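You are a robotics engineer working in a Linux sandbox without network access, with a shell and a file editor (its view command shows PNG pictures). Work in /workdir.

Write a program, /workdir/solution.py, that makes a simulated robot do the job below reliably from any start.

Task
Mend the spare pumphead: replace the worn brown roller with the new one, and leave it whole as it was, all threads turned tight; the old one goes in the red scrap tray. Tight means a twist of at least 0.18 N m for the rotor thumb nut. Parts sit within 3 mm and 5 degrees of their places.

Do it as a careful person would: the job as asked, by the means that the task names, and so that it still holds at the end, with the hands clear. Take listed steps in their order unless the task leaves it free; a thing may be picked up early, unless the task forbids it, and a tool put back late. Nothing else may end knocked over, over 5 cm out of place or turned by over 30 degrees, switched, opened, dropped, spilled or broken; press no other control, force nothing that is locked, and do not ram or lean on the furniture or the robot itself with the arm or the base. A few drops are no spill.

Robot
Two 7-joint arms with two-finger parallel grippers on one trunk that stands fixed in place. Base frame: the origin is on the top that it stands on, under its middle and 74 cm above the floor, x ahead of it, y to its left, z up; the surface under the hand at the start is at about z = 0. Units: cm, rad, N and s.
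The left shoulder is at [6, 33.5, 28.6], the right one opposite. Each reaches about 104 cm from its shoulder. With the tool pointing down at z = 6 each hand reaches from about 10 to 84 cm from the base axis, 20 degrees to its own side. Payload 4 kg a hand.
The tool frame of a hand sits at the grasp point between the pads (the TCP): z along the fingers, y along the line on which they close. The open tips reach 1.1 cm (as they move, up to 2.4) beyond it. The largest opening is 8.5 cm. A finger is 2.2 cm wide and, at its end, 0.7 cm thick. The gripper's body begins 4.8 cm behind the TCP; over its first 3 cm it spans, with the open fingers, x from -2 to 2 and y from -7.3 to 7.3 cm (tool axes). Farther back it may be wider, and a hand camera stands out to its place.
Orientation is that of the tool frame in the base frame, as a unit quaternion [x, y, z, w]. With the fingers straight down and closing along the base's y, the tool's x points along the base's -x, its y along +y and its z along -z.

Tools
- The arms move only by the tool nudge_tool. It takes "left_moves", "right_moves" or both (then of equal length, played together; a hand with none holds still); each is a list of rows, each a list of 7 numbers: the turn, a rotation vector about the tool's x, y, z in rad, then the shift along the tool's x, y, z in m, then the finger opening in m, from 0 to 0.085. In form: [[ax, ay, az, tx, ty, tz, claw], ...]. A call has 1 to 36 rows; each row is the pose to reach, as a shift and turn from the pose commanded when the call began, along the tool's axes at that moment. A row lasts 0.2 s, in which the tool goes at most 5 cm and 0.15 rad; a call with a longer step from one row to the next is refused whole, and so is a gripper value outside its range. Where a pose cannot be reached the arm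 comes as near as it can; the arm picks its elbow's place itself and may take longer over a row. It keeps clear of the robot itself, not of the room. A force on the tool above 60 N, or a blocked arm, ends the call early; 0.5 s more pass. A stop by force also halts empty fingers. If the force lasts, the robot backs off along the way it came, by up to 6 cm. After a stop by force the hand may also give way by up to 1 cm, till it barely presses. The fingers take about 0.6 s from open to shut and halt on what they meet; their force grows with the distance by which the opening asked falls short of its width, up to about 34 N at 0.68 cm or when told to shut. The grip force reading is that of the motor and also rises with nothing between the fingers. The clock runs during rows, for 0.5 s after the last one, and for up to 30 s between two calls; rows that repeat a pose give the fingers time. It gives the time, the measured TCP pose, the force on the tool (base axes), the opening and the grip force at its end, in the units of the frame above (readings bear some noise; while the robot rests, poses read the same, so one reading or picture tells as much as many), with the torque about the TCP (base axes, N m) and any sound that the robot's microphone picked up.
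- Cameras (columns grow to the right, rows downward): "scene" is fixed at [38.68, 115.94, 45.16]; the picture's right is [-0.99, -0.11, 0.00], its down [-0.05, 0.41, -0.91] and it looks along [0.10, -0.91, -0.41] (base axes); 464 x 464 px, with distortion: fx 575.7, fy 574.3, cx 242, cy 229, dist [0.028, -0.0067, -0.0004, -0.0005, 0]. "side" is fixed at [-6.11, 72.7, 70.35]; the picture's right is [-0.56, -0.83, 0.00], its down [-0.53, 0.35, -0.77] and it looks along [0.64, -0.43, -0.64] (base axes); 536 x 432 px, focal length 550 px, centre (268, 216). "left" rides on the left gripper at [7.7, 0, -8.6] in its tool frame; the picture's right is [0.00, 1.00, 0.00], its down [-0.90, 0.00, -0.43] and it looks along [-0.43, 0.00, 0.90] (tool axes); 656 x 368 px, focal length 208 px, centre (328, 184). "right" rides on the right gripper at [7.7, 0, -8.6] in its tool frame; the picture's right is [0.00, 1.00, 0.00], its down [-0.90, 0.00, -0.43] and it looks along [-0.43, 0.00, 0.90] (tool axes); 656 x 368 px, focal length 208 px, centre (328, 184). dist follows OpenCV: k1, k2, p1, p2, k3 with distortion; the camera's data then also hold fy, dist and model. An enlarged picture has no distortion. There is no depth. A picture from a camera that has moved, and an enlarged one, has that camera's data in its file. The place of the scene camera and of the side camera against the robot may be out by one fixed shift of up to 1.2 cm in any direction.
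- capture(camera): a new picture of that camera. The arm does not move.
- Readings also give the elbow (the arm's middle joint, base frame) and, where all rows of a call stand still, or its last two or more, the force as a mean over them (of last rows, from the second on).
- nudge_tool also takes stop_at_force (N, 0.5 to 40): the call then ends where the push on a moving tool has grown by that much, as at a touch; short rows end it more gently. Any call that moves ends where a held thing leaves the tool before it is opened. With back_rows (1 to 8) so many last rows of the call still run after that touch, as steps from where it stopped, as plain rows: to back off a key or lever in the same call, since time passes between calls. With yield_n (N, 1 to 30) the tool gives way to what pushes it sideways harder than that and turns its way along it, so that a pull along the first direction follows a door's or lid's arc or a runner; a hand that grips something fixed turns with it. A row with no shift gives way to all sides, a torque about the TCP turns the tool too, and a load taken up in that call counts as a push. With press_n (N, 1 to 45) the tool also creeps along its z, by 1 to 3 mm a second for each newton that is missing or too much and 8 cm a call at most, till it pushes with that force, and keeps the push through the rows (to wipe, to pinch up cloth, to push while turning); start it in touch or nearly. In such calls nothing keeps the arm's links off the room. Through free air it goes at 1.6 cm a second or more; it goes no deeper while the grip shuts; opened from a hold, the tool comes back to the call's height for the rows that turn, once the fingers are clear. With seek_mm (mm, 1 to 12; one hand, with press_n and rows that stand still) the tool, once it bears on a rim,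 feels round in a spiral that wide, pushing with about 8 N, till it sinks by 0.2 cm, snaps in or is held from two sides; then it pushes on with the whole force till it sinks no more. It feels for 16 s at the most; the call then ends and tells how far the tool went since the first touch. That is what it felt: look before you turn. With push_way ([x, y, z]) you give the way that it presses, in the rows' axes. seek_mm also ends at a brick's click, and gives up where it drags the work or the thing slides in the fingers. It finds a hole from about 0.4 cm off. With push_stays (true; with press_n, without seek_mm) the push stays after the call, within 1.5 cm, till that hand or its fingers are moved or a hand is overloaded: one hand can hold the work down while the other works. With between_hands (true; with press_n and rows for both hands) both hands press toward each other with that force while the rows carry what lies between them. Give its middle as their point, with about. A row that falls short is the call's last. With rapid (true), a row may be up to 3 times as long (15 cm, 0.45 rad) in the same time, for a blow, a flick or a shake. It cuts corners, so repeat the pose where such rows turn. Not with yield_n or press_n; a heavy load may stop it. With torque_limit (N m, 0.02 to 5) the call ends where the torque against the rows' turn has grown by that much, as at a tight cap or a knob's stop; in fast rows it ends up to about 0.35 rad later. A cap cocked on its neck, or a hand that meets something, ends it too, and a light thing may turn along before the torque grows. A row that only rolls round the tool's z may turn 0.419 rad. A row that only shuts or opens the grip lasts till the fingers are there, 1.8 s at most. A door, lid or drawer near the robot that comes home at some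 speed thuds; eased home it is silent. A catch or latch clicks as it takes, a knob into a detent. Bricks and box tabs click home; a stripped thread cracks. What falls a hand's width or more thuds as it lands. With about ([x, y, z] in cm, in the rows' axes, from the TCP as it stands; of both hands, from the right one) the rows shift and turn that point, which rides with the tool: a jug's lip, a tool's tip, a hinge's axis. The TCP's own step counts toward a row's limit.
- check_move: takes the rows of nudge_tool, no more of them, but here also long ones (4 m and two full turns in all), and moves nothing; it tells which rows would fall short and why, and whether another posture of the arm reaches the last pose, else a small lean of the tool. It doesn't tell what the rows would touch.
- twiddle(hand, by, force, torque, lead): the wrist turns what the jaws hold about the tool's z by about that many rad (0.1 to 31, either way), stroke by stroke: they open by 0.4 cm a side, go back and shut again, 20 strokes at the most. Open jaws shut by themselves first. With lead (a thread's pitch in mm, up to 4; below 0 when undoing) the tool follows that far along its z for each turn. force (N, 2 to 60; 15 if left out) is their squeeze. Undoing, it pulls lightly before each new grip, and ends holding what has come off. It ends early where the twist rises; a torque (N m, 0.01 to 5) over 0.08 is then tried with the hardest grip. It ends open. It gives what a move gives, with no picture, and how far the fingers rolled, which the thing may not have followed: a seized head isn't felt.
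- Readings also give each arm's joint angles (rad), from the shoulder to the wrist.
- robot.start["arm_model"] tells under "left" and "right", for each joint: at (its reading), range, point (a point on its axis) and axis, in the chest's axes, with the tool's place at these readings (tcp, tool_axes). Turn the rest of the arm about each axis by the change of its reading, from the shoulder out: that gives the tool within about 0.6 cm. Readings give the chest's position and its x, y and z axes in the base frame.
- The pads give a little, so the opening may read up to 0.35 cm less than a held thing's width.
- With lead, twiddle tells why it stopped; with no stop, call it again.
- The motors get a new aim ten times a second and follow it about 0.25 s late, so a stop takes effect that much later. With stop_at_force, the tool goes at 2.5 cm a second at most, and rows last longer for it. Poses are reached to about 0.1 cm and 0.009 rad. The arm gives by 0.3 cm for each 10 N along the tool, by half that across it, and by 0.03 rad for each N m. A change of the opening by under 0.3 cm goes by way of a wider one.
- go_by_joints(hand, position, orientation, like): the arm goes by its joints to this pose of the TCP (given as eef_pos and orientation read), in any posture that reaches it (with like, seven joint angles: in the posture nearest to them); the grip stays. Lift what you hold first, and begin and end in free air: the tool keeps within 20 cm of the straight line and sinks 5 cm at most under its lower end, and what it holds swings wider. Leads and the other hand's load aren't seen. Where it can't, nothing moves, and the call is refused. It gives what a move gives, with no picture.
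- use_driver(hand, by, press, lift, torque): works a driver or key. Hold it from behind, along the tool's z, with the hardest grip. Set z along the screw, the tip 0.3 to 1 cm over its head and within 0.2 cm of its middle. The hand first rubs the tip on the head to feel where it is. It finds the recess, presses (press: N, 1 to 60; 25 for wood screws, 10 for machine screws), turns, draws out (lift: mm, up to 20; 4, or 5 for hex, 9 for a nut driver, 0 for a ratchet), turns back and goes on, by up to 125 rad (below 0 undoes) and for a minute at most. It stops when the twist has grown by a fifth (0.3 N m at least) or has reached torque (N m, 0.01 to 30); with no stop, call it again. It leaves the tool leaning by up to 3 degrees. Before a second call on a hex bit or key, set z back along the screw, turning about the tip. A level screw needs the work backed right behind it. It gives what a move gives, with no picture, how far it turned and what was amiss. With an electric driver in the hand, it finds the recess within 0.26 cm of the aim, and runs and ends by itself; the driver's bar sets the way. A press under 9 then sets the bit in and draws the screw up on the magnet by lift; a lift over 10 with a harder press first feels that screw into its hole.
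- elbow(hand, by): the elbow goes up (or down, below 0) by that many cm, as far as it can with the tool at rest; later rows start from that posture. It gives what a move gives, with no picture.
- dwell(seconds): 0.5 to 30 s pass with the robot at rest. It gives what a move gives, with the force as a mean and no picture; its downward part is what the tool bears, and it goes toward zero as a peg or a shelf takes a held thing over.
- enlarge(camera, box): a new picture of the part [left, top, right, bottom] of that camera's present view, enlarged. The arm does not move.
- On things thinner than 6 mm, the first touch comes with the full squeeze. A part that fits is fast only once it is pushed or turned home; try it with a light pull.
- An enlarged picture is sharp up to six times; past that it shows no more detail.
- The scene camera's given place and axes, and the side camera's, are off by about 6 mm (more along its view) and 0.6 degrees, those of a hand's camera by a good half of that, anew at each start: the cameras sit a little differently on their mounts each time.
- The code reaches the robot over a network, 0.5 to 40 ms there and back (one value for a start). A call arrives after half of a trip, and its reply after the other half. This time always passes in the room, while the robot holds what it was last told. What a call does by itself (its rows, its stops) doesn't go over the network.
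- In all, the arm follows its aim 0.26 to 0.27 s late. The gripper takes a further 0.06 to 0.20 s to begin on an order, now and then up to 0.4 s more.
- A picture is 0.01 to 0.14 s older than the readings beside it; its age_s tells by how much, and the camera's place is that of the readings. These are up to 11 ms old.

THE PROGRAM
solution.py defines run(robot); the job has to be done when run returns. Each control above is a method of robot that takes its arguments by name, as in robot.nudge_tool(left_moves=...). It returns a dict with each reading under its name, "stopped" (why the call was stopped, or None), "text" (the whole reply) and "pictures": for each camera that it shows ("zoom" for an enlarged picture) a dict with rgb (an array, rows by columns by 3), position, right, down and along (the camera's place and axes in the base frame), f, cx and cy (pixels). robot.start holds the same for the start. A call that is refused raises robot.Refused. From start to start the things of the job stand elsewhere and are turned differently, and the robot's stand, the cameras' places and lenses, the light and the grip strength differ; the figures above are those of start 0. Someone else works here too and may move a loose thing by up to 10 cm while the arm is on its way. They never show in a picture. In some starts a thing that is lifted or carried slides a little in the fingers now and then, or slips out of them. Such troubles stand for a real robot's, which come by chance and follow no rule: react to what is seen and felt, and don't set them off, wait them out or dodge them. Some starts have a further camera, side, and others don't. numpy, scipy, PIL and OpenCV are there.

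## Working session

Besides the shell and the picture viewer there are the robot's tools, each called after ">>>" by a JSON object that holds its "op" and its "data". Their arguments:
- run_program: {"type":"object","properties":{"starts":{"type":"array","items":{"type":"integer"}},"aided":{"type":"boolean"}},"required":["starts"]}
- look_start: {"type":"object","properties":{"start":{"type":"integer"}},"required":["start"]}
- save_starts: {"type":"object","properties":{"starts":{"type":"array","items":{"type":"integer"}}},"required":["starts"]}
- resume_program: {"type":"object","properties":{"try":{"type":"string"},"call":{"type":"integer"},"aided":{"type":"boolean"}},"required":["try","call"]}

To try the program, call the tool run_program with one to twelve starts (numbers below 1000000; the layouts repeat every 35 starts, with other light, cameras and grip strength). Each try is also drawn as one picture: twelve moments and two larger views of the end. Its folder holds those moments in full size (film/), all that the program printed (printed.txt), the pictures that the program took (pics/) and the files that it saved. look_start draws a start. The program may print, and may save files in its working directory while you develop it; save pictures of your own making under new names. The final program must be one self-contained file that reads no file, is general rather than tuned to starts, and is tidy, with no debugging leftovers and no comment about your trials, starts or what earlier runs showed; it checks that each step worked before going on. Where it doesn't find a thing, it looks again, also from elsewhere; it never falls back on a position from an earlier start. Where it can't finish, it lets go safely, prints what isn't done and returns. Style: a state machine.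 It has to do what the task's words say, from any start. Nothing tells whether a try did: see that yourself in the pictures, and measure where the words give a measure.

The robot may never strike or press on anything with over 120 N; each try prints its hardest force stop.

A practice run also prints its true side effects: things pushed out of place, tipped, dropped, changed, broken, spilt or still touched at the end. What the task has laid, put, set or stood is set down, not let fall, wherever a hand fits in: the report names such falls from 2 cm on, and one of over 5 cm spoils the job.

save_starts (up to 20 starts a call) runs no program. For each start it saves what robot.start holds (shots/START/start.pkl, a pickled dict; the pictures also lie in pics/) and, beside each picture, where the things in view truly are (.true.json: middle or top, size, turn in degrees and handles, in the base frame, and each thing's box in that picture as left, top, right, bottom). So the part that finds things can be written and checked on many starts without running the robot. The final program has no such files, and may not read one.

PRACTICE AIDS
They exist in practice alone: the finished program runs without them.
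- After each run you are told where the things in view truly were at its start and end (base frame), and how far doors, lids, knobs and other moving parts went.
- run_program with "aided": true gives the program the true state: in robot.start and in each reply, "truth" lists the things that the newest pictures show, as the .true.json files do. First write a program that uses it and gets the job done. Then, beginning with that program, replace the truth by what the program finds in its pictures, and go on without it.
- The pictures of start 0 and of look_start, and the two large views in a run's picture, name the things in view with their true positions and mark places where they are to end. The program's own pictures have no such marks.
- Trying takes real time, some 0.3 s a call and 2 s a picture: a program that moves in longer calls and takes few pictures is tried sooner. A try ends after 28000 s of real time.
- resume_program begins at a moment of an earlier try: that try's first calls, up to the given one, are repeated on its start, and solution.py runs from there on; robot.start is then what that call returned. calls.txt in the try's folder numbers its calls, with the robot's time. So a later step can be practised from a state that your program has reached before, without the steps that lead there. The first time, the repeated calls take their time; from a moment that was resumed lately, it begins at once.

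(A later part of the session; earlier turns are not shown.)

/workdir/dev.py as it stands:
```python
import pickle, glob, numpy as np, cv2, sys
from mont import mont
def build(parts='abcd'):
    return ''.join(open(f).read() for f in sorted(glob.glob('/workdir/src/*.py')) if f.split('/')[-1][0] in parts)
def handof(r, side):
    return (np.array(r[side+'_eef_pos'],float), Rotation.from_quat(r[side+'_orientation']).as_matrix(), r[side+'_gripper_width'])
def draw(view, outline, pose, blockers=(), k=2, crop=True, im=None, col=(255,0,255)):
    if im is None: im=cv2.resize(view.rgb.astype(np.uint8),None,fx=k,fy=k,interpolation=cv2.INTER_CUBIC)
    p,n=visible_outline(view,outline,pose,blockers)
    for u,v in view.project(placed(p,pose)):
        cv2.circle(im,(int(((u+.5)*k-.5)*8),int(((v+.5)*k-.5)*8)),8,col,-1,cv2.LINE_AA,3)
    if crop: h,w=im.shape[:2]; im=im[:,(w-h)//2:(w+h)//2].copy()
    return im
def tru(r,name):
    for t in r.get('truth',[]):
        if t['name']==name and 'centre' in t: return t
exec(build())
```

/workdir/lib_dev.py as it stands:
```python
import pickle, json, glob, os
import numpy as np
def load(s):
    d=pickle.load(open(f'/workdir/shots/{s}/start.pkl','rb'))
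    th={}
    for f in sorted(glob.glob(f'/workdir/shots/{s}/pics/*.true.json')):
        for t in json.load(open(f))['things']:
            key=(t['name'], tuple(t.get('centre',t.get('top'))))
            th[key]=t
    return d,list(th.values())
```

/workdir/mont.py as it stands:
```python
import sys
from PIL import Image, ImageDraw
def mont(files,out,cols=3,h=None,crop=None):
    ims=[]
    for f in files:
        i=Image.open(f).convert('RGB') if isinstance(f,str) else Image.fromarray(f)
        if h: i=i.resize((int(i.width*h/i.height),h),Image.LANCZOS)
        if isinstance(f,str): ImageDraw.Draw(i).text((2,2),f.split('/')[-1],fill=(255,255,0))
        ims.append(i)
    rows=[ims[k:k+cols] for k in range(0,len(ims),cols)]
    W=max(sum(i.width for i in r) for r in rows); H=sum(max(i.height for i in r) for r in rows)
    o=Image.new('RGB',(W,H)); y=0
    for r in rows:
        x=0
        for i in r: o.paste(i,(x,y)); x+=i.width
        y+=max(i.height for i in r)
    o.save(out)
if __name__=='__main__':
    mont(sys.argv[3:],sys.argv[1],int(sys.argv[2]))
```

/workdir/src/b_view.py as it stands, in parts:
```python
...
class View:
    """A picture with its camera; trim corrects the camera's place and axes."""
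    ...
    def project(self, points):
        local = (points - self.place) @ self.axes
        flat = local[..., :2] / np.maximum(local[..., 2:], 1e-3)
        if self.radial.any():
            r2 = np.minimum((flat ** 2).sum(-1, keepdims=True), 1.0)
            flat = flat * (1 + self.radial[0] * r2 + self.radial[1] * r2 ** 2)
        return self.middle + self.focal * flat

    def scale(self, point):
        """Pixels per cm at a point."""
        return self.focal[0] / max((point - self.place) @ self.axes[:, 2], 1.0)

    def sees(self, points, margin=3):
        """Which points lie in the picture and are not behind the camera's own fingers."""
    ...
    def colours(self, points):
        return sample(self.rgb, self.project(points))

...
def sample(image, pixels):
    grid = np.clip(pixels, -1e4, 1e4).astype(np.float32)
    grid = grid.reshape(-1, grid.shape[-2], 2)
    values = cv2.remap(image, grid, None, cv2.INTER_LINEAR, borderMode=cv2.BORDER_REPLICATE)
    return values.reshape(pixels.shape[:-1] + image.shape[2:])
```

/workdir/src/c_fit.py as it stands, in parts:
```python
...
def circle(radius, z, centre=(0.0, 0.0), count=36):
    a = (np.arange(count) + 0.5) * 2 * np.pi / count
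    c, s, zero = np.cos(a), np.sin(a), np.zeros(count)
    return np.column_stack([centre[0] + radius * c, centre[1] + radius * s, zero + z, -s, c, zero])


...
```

View /workdir/view/a.png

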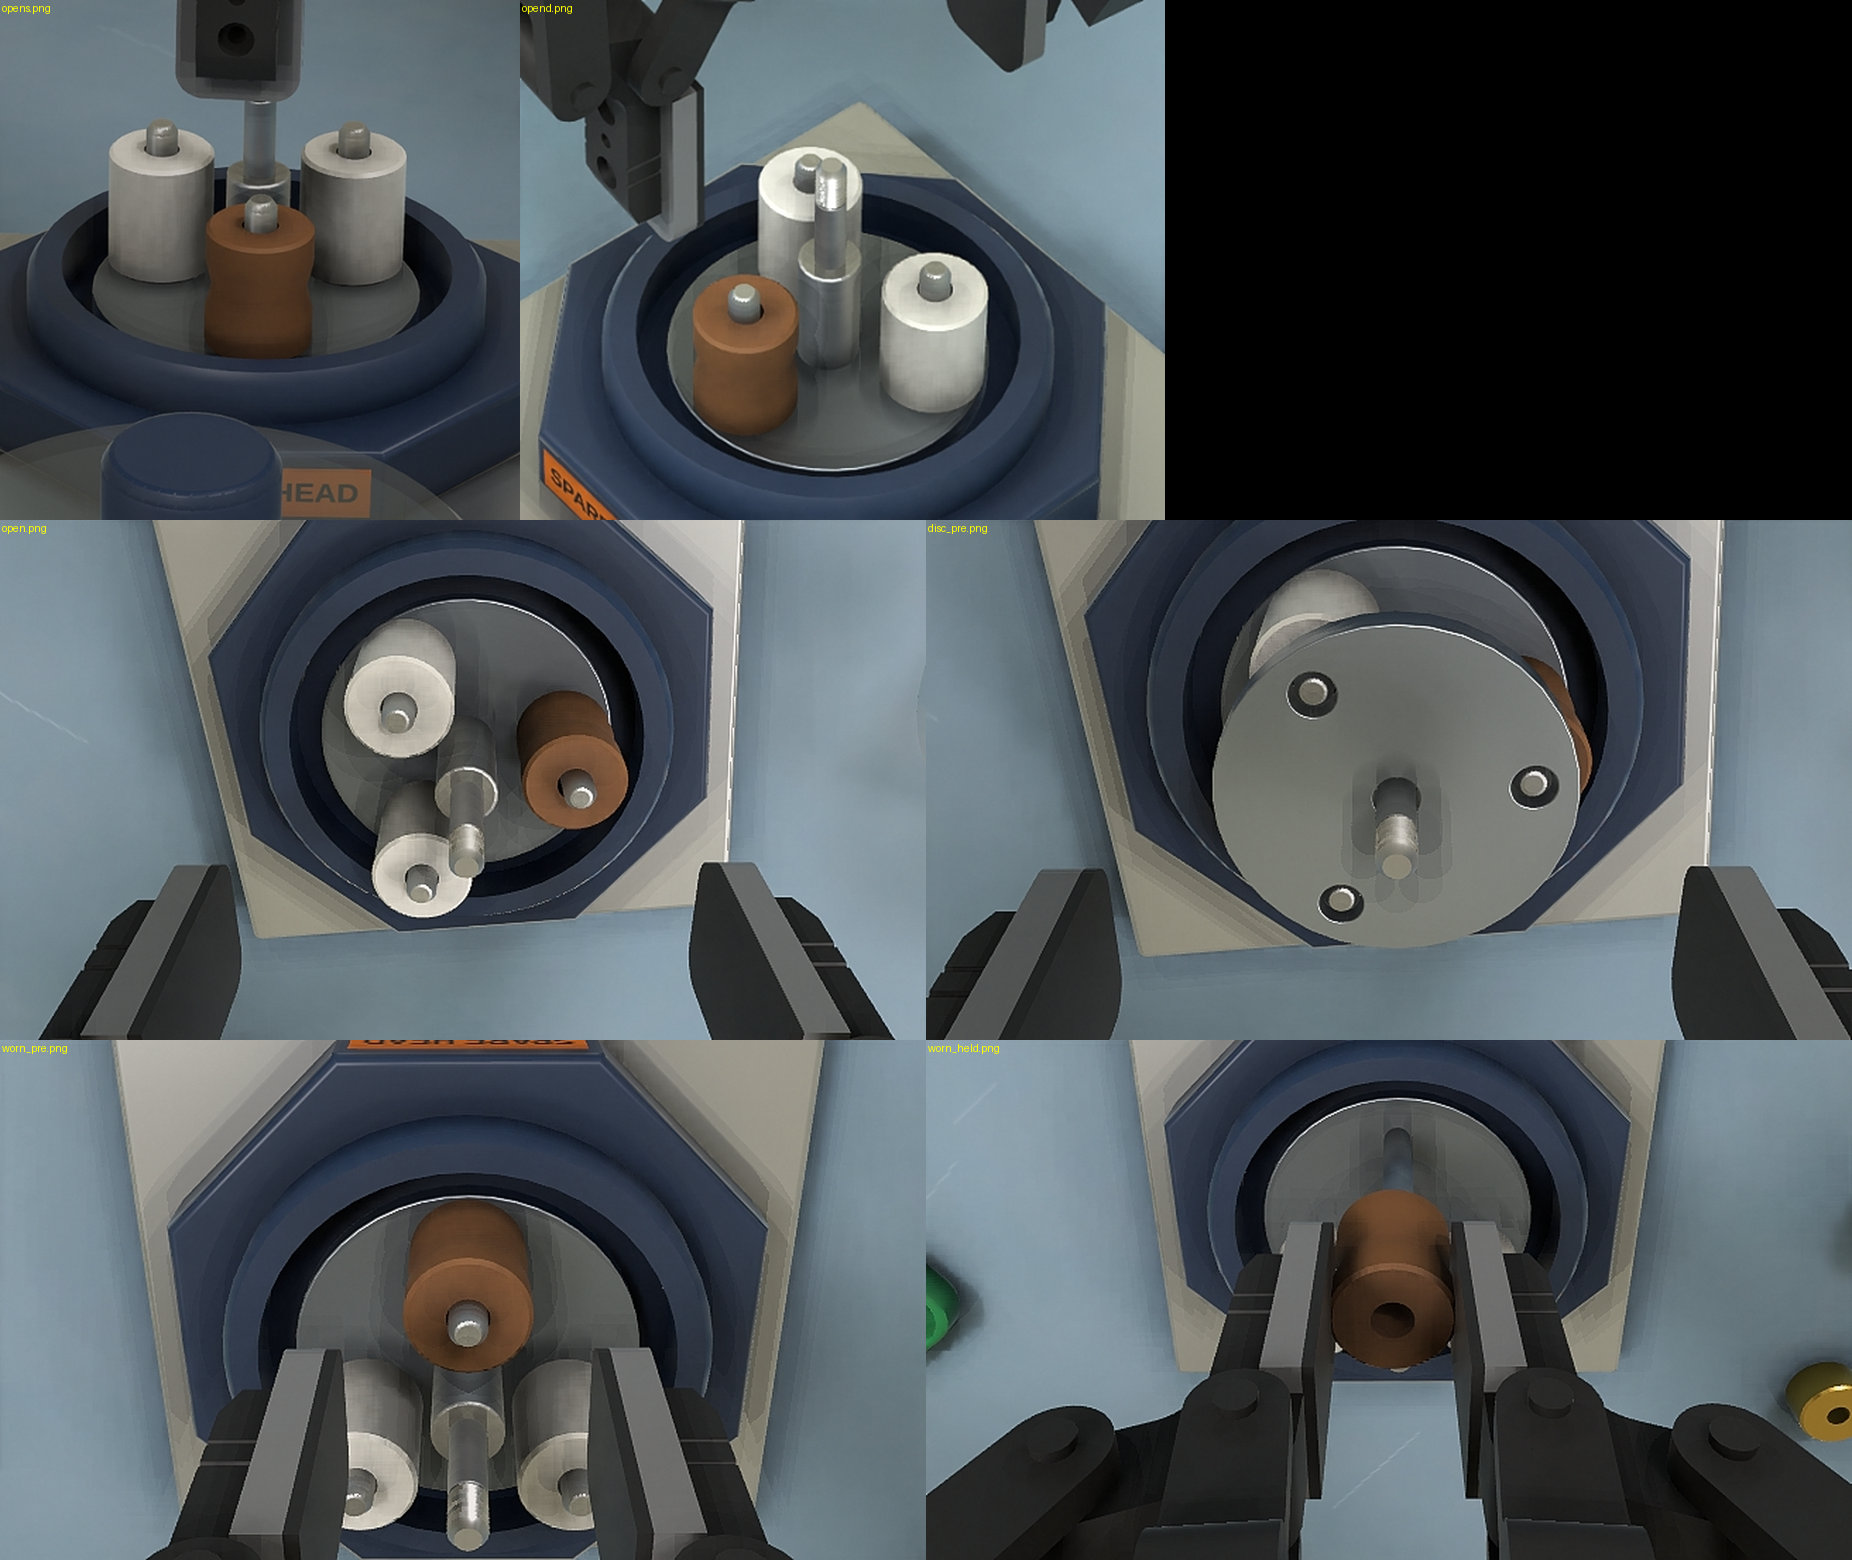

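```bash
cd /workdir; python -c "
from mont import mont
from PIL import Image
import numpy as np
r='runs/007_start0/'; q='runs/008_start0/'
fs=[r+'nut_table',q+'nut_pre',q+'nut_held','runs/006_start0/n3s',r+'collar_table',q+'collar_held',r+'collar_pre',q+'collar_in',r+'disc_table',q+'disc_held',q+'new_pre',q+'new_held']
ims=[]
for f in fs:
    a=np.array(Image.open(f+'.png').convert('RGB')); h,w=a.shape[:2]
    ims.append(a[:,(w-h)//2:(w+h)//2].copy() if w>h else a)
mont(ims,'view/a.png',4,h=400)
"; cat runs/007_start0/solution.py | tail -50
```

```text
            c = FIX[cam]
        v = np.array(pt)-c['position']; z = v@c['along']
        u = c['cx']+c['f']*(v@c['right'])/z; w = c['cy']+c['f']*(v@c['down'])/z; h = c['f']*half/z
        box = [int(u-h), int(w-h), int(u+h), int(w+h)]
        r = s.r.enlarge(camera=cam, box=box)
        z = r['pictures']['zoom']
        if name: Image.fromarray(z['rgb']).save(name+'.png'); pickle.dump((z, s.last), open(name+'.pkl','wb'))
        return z
def truth(r, name):
    for t in r['truth']:
        if t['name'] == name and 'centre' in t: return t
def tr(r, *names):
    for t in r.get('truth', []):
        if any(n in t['name'] for n in names): print('   truth', t['name'], t.get('centre'), t.get('yaw'), t.get('tilt'), t.get('foot_top_z'))
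def extra(r):
    return [l for l in r['text'].split('\n') if not l.startswith(('time','left_','right_','chest'))]

def run(robot):
    a = Arm(robot, 'left'); a.open = 0
    P = np.array([43.0, 36.7, 0]); R0 = down(0)
    def go(p, R=R0, **kw):
        a.move(p, R, **kw); a.move(p, a.R); 
    def put(Q, z, w, name):
        a.move([*a.p[:2], 15], R0); a.move([Q[0], Q[1], 15], R0); go([Q[0], Q[1], z+0.8])
        a.move([Q[0], Q[1], z-1], a.R, step=0.1, stop_at_force=3); a.show('touch '+name)
        a.move(w=w, hold=1); a.move(a.p+[0,0,4], step=1)
        a.zoom([Q[0], Q[1], 1], 4, name+'_table')
        a.move([Q[0], Q[1], 15], R0)
    def take(p, w, name, R=R0):
        a.move([p[0], p[1], 15], R, w=w); go([p[0], p[1], p[2]+3.5], R)
        a.zoom([p[0], p[1], p[2]-2], 4, name+'_pre')
        go(p, R, step=0.7)
        a.move(w=0); a.show('grip '+name)
        a.zoom([p[0], p[1], p[2]-2], 4, name+'_grip')
        a.zoom([p[0], p[1], p[2]-2], 4, name+'_grips', 'scene')
        a.move(a.p+[0,0,4], a.R, step=0.4, stop_at_force=10); a.show('lift '+name)
        a.zoom(a.p+[0,0,-2], 4, name+'_held')
        a.zoom(a.p+[0,0,-4], 5, name+'_helds', 'scene')
    put(P+[14,0,0], 2.7, 4.0, 'nut')
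    take(P+[0,0,9.2], 3.6, 'collar')
    put(P+[14,-7,0], 2.6, 3.6, 'collar')
    take(P+[0,0,7.7], 7.0, 'disc')
    put(P+[-14,6,0], 2.0, 7.0, 'disc')
    a.move(P+[0,0,15], R0); a.move(P+[0,0,11], R0)
    a.zoom(P+[0,0,5], 5, 'open')
    a.zoom(P+[0,0,5], 5, 'opens', 'scene')
    a.zoom(P+[0,0,5], 5, 'opend', 'side')
    take(np.array([42.82, 38.8, 7.0]), 3.2, 'worn', down(np.radians(-85)))
    a.zoom(P+[0,0,5], 5, 'pind', 'side')
    r = robot.capture(camera='left'); tr(r, '')
```

View /workdir/view/a.png

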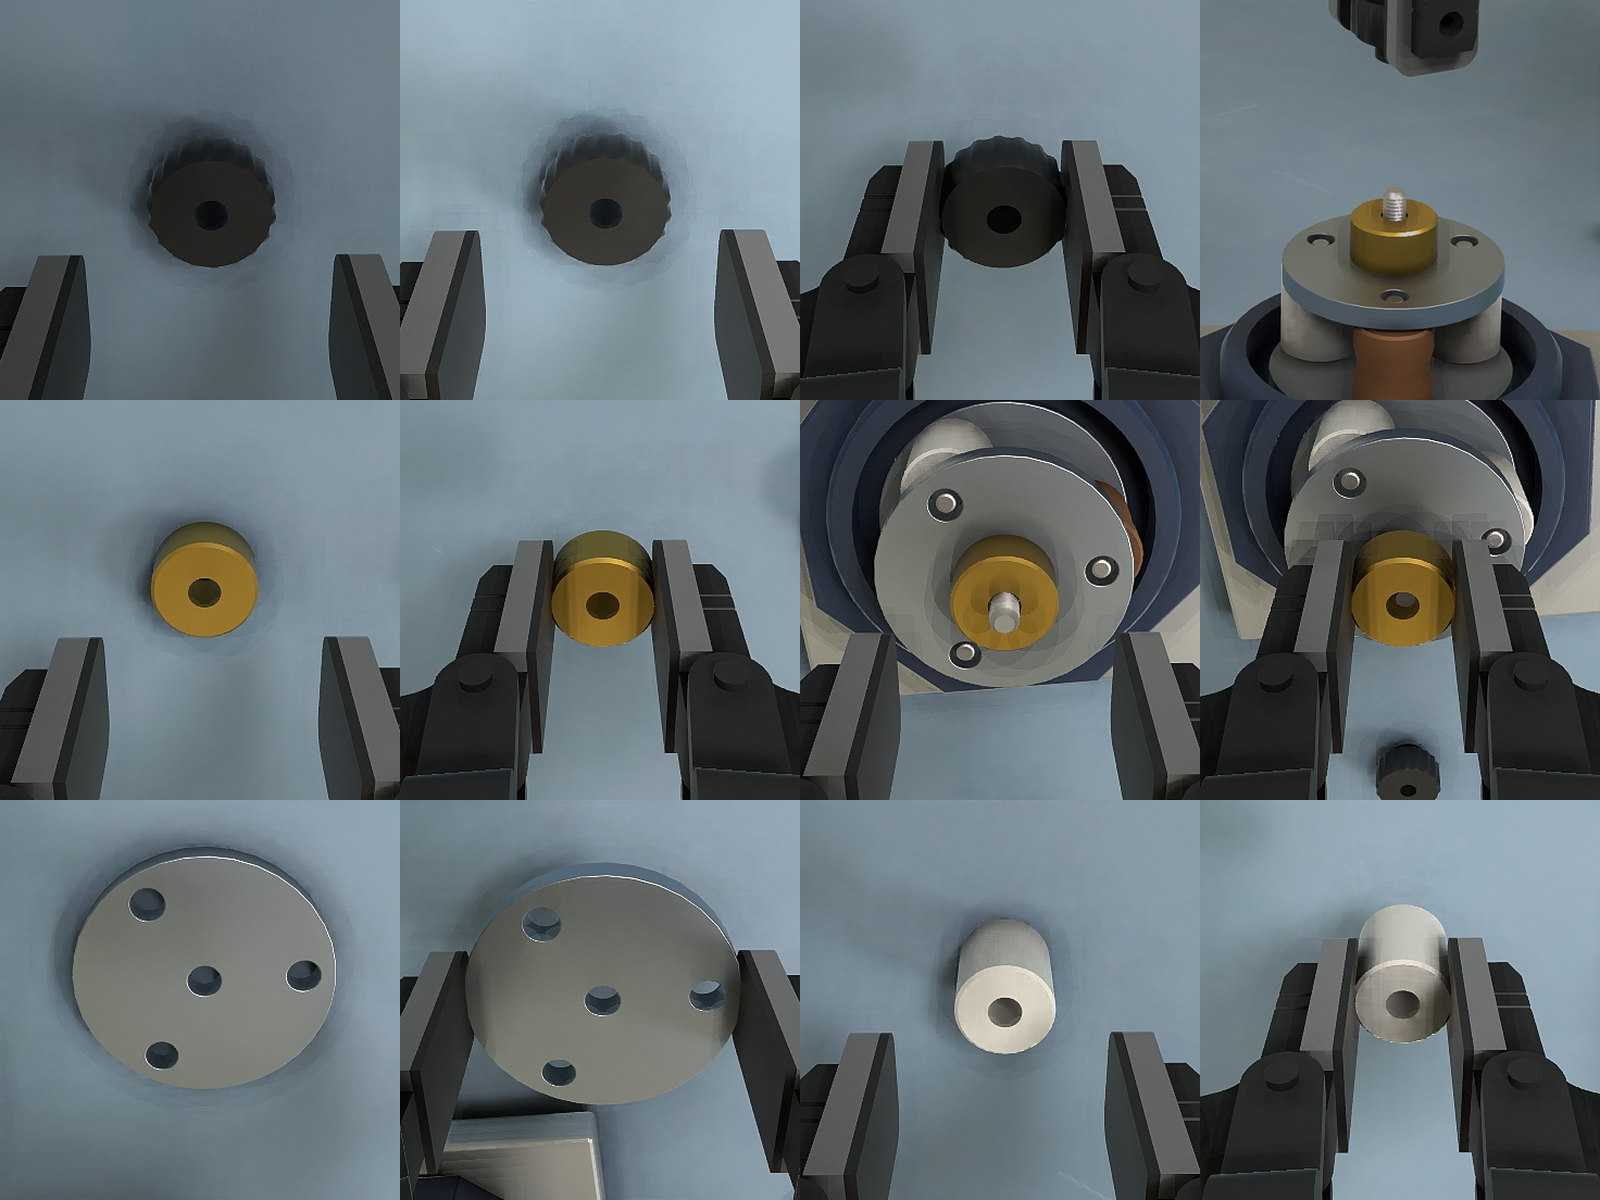

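```bash
cd /workdir; cat > t3.py <<'EOF'
from dev import *
ims=[]
for s in (1,5,17,20,23,30):
    L=pickle.load(open(f'runs/011_start{s}/log.pkl','rb'))
    k=0
    for tag,side,r in L:
        if tag=='park' or (tag=='high' and k<3):
            ims.append(r['pictures'][side]['rgb']); k+=1
mont(ims,'view/a.png',3,h=300)
EOF
python t3.py
```

```text
(no output)
```

View /workdir/view/a.png

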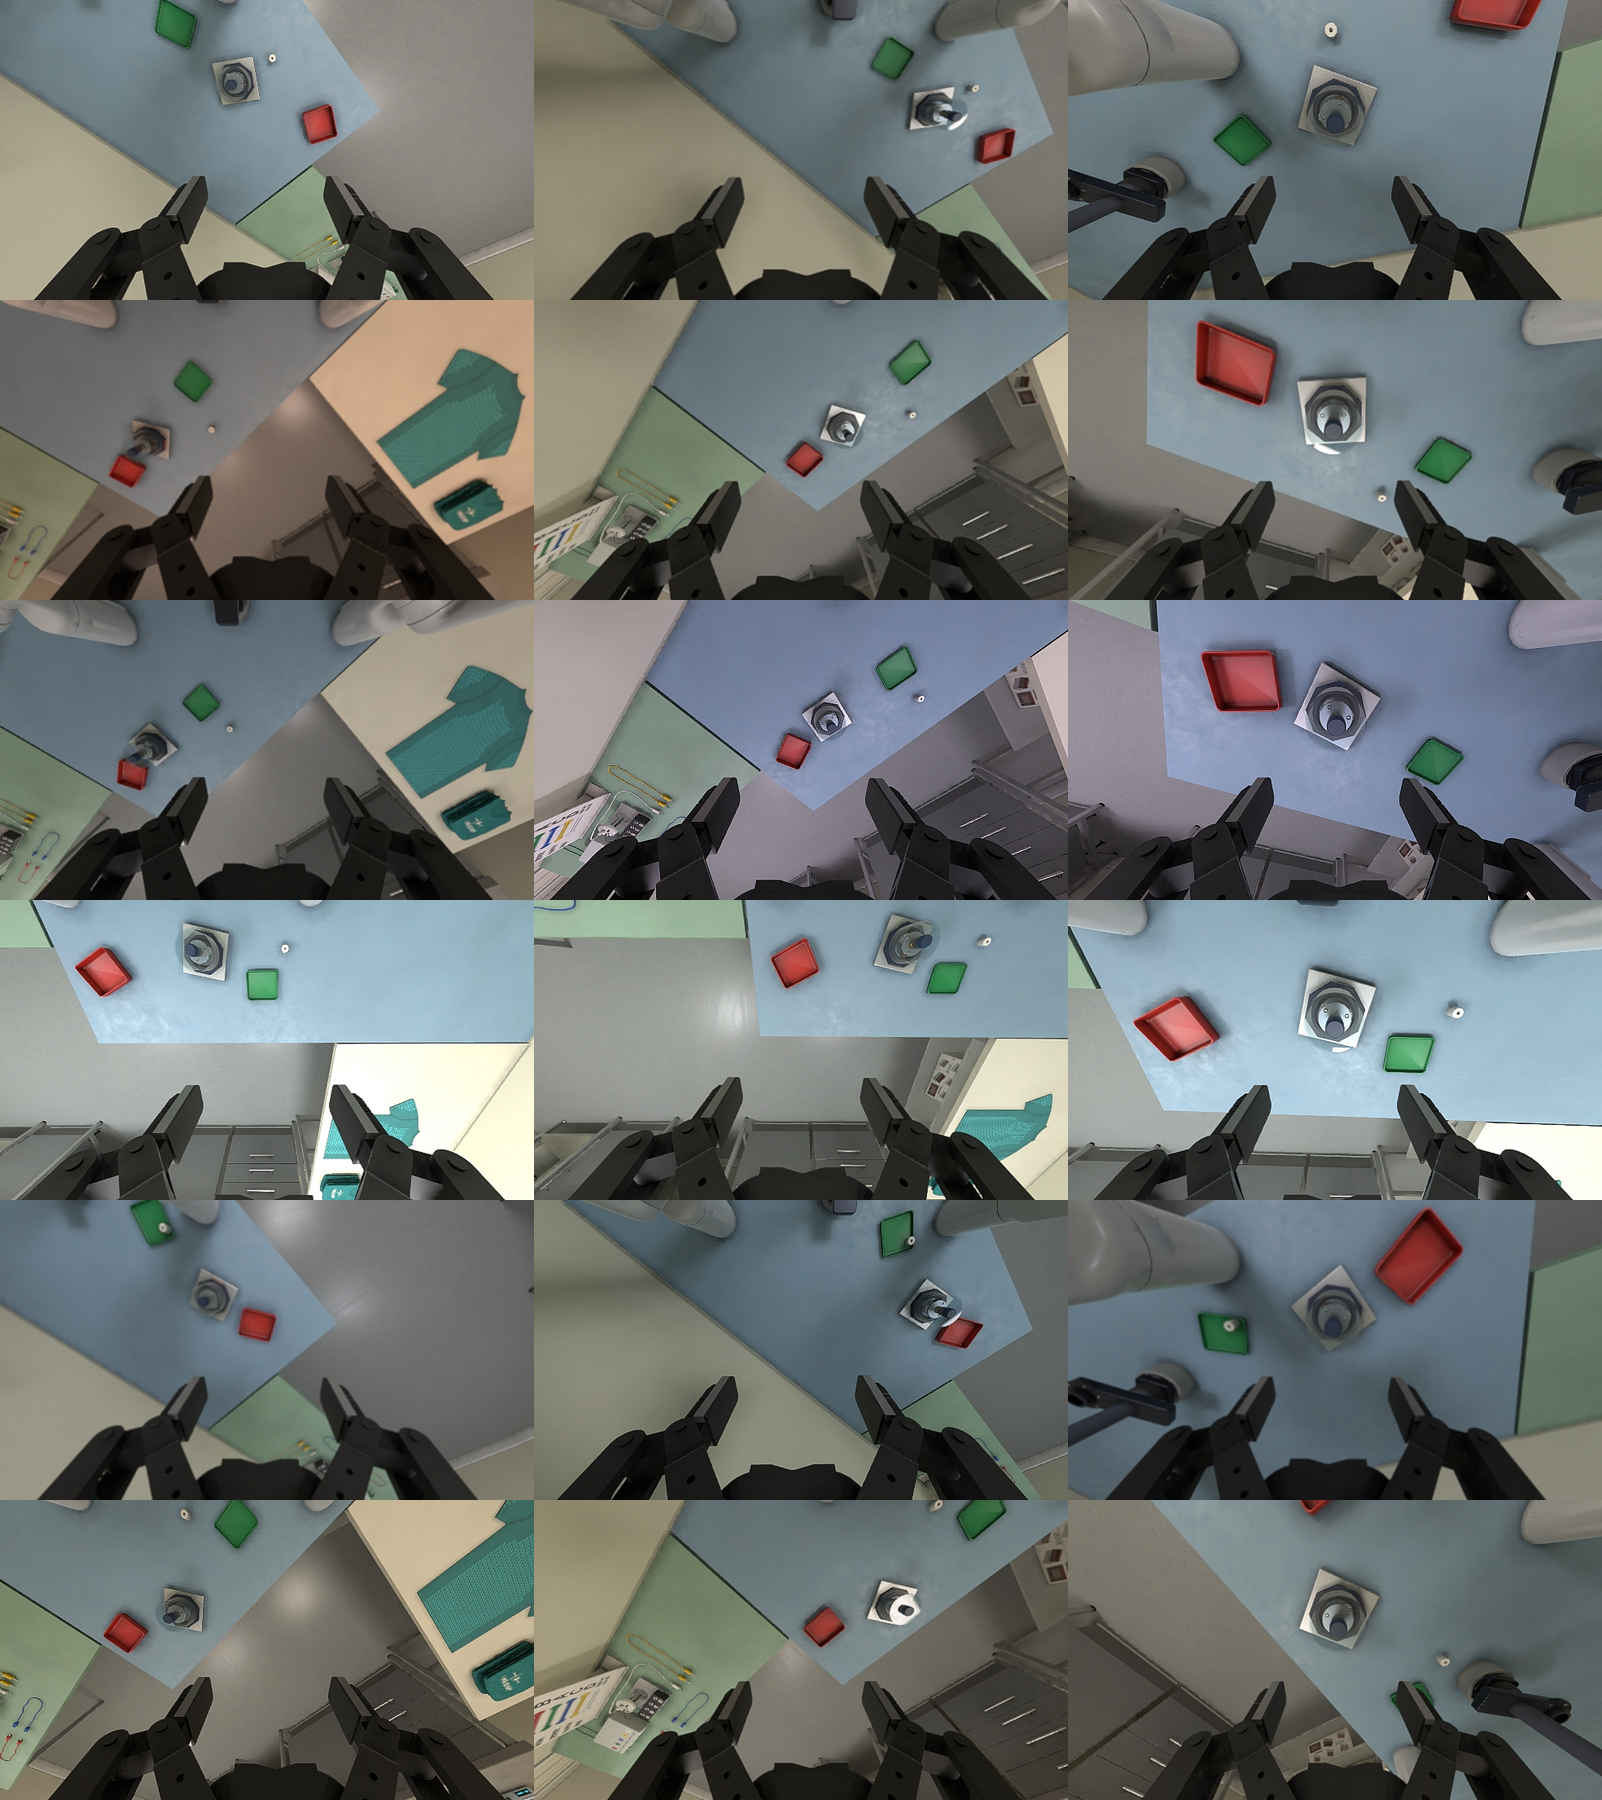

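```bash
cd /workdir; cat > t4.py <<'EOF'
from dev import *
from lib_dev import load
def tints(rgb):
    l=np.log(rgb+8); return np.stack([l[...,0]-l[...,2], l[...,1]-(l[...,0]+l[...,2])/2, l.mean(-1)],-1)
from collections import defaultdict
R=defaultdict(list)
def stats(v,th):
    g=np.array([[x,y,0] for x in np.arange(8,36,1.) for y in np.arange(-26,27,1.)])
    g=g[v.sees(g)]
    if len(g)<100: return
    t=tints(v.colours(g)); m=np.median(t,0); R['table'].append(m); R['tablemad'].append(np.percentile(np.abs(t-m),75,axis=0))
    for o in th:
        if 'centre' not in o: continue
        c=np.array(o['centre']); n=o['name']
        pts={'new roller':circle(.5,1.2)[:,:3],'red scrap tray':circle(2.5,-1)[:,:3],'green spares tray':circle(2.5,-.2)[:,:3],'clear rotor cover':circle(.6,4.2)[:,:3]}.get(n)
        if pts is None: continue
        pts=pts+c
        if not v.sees(pts).all(): continue
        R[n].append(np.median(tints(v.colours(pts)),0)-m)
for s in range(35):
    d,th=load(s)
    for k in('left','right'): stats(View(d['pictures'][k],hand=handof(d,k)),th)
for k,l in R.items():
    l=np.array(l); print(k,len(l)); print(np.round(np.percentile(l,[0,10,50,90,100],axis=0).T,2))
for f,pts in (('007_start0/nut_table',[57,36.7,1.7]),('008_start0/nut_pre',[57,36.7,1.7]),('007_start0/collar_table',[57,29.7,1.2]),('007_start0/disc_table',[29,42.7,.6]),('008_start0/disc_pre',[29,42.7,.6]),('008_start0/new_pre',[36,21.8,2.4]),('007_start0/worn_pre',[42.82,38.8,5.9]),('008_start0/worn_table',[61.9,60.6,2.8])):
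    z,r=pickle.load(open(f'runs/{f}.pkl','rb')); v=View(z,hand=handof(r,'left'))
    if 'nut_table' in f: m=np.median(tints(v.rgb[:100]).reshape(-1,3),0)
    mm=np.median(tints(v.rgb[:100]).reshape(-1,3),0)
    print(f,np.round(np.median(tints(v.colours(circle(.65,0)[:,:3]+pts)),0)-m,2),np.round(mm-m,2))
EOF
python t4.py
```

```text
table 52
[[-0.41 -0.25 -0.17 -0.08  0.02]
 [-0.04  0.02  0.04  0.06  0.07]
 [ 4.59  4.74  4.9   5.08  5.28]]
tablemad 52
[[0.01 0.01 0.02 0.09 0.87]
 [0.01 0.01 0.01 0.02 0.5 ]
 [0.04 0.07 0.16 0.38 0.56]]
new roller 35
[[ 0.17  0.24  0.28  0.31  0.32]
 [-0.03 -0.02 -0.01 -0.01  0.01]
 [-0.01  0.14  0.36  0.52  0.6 ]]
clear rotor cover 45
[[-0.17 -0.16 -0.01  0.07  0.15]
 [-0.08 -0.07 -0.07 -0.06 -0.05]
 [-1.01 -0.79 -0.6  -0.3   0.07]]
green spares tray 24
[[-0.15 -0.11 -0.04  0.    0.02]
 [ 0.46  0.49  0.55  0.63  0.67]
 [-0.63 -0.61 -0.48 -0.38 -0.28]]
red scrap tray 44
[[ 0.84  0.94  1.14  1.36  1.46]
 [-0.52 -0.5  -0.44 -0.35 -0.32]
 [-0.81 -0.53 -0.37 -0.14 -0.  ]]
007_start0/nut_table [ 0.3  -0.01 -1.07] [0. 0. 0.]
008_start0/nut_pre [ 0.3  -0.02 -0.68] [ 0.02 -0.01  0.39]
007_start0/collar_table [ 1.35  0.29 -0.23] [ 0.02 -0.    0.2 ]
007_start0/disc_table [ 0.24 -0.    0.08] [ 0.01 -0.01  0.11]
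008_start0/disc_pre [ 0.24 -0.    0.13] [ 0.01 -0.01  0.21]
008_start0/new_pre [ 0.31 -0.01  0.5 ] [ 0.02 -0.    0.18]
007_start0/worn_pre [ 0.94 -0.03 -0.5 ] [ 0.   -0.02  0.05]
008_start0/worn_table [ 0.93 -0.02 -0.16] [ 1.3  -0.46 -0.29]
```

```bash
cd /workdir; cat > t5.py <<'EOF'
from dev import *
from lib_dev import load
ims=[]
for s in range(35):
    d,th=load(s)
    for cam in('scene','side'):
        if cam not in d['pictures']: continue
        v=View(d['pictures'][cam])
        for k in('left','right'):
            p,R,w=handof(d,k); c=p+R@[3,0,-6]
            if v.sees(np.array([c,p+R@[10,0,-12],p+R@[0,0,2]])).all():
                look=(c-v.place)/np.linalg.norm(c-v.place); l=R.T@look
                ims.append((abs(l[1]),abs(l[0]),v.scale(c),s,cam,k))
sel=sorted(ims,key=lambda a:-a[0]*a[2]**.2)[:3]+sorted(ims,key=lambda a:-a[1]*a[2]**.2)[:3]
out=[]
for a in sel:
    print(a); d,th=load(a[3]); v=View(d['pictures'][a[4]]); p,R,w=handof(d,a[5])
    g=np.arange(-14,14,0.05); Z=np.arange(-22,6,0.05)
    A,B=np.meshgrid(g,Z)
    P=np.dstack([A,0*A,B]) if a[0]>a[1] else np.dstack([0*A+7.7,A,B])
    im=np.clip(sample(v.rgb,v.project(P@R.T+p))*1.5,0,255).astype(np.uint8).copy()
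    for x in range(-12,13,2):
        for z in range(-20,5,2): cv2.circle(im,(int((x+14)*20),int((z+22)*20)),3 if x==0 or z==0 else 1,(255,0,255),-1)
    out.append(im)
mont(out,'view/a.png',3)
EOF
python t5.py
```

```text
(np.float64(0.9724294743170164), np.float64(0.1706221179956716), np.float64(12.637152658164036), 19, 'scene', 'right')
(np.float64(0.955647871375565), np.float64(0.15387862592764973), np.float64(13.099092247322533), 27, 'scene', 'left')
(np.float64(0.9523513864792054), np.float64(0.07468631051235812), np.float64(12.789785114553954), 32, 'scene', 'left')
(np.float64(0.010979207847357363), np.float64(0.9980551133570333), np.float64(8.850078627372259), 33, 'scene', 'left')
(np.float64(0.35061825324998014), np.float64(0.9359118258391435), np.float64(10.609343056640098), 20, 'scene', 'right')
(np.float64(0.14505628266874274), np.float64(0.9267330711146425), np.float64(9.880286807836619), 34, 'side', 'left')
```

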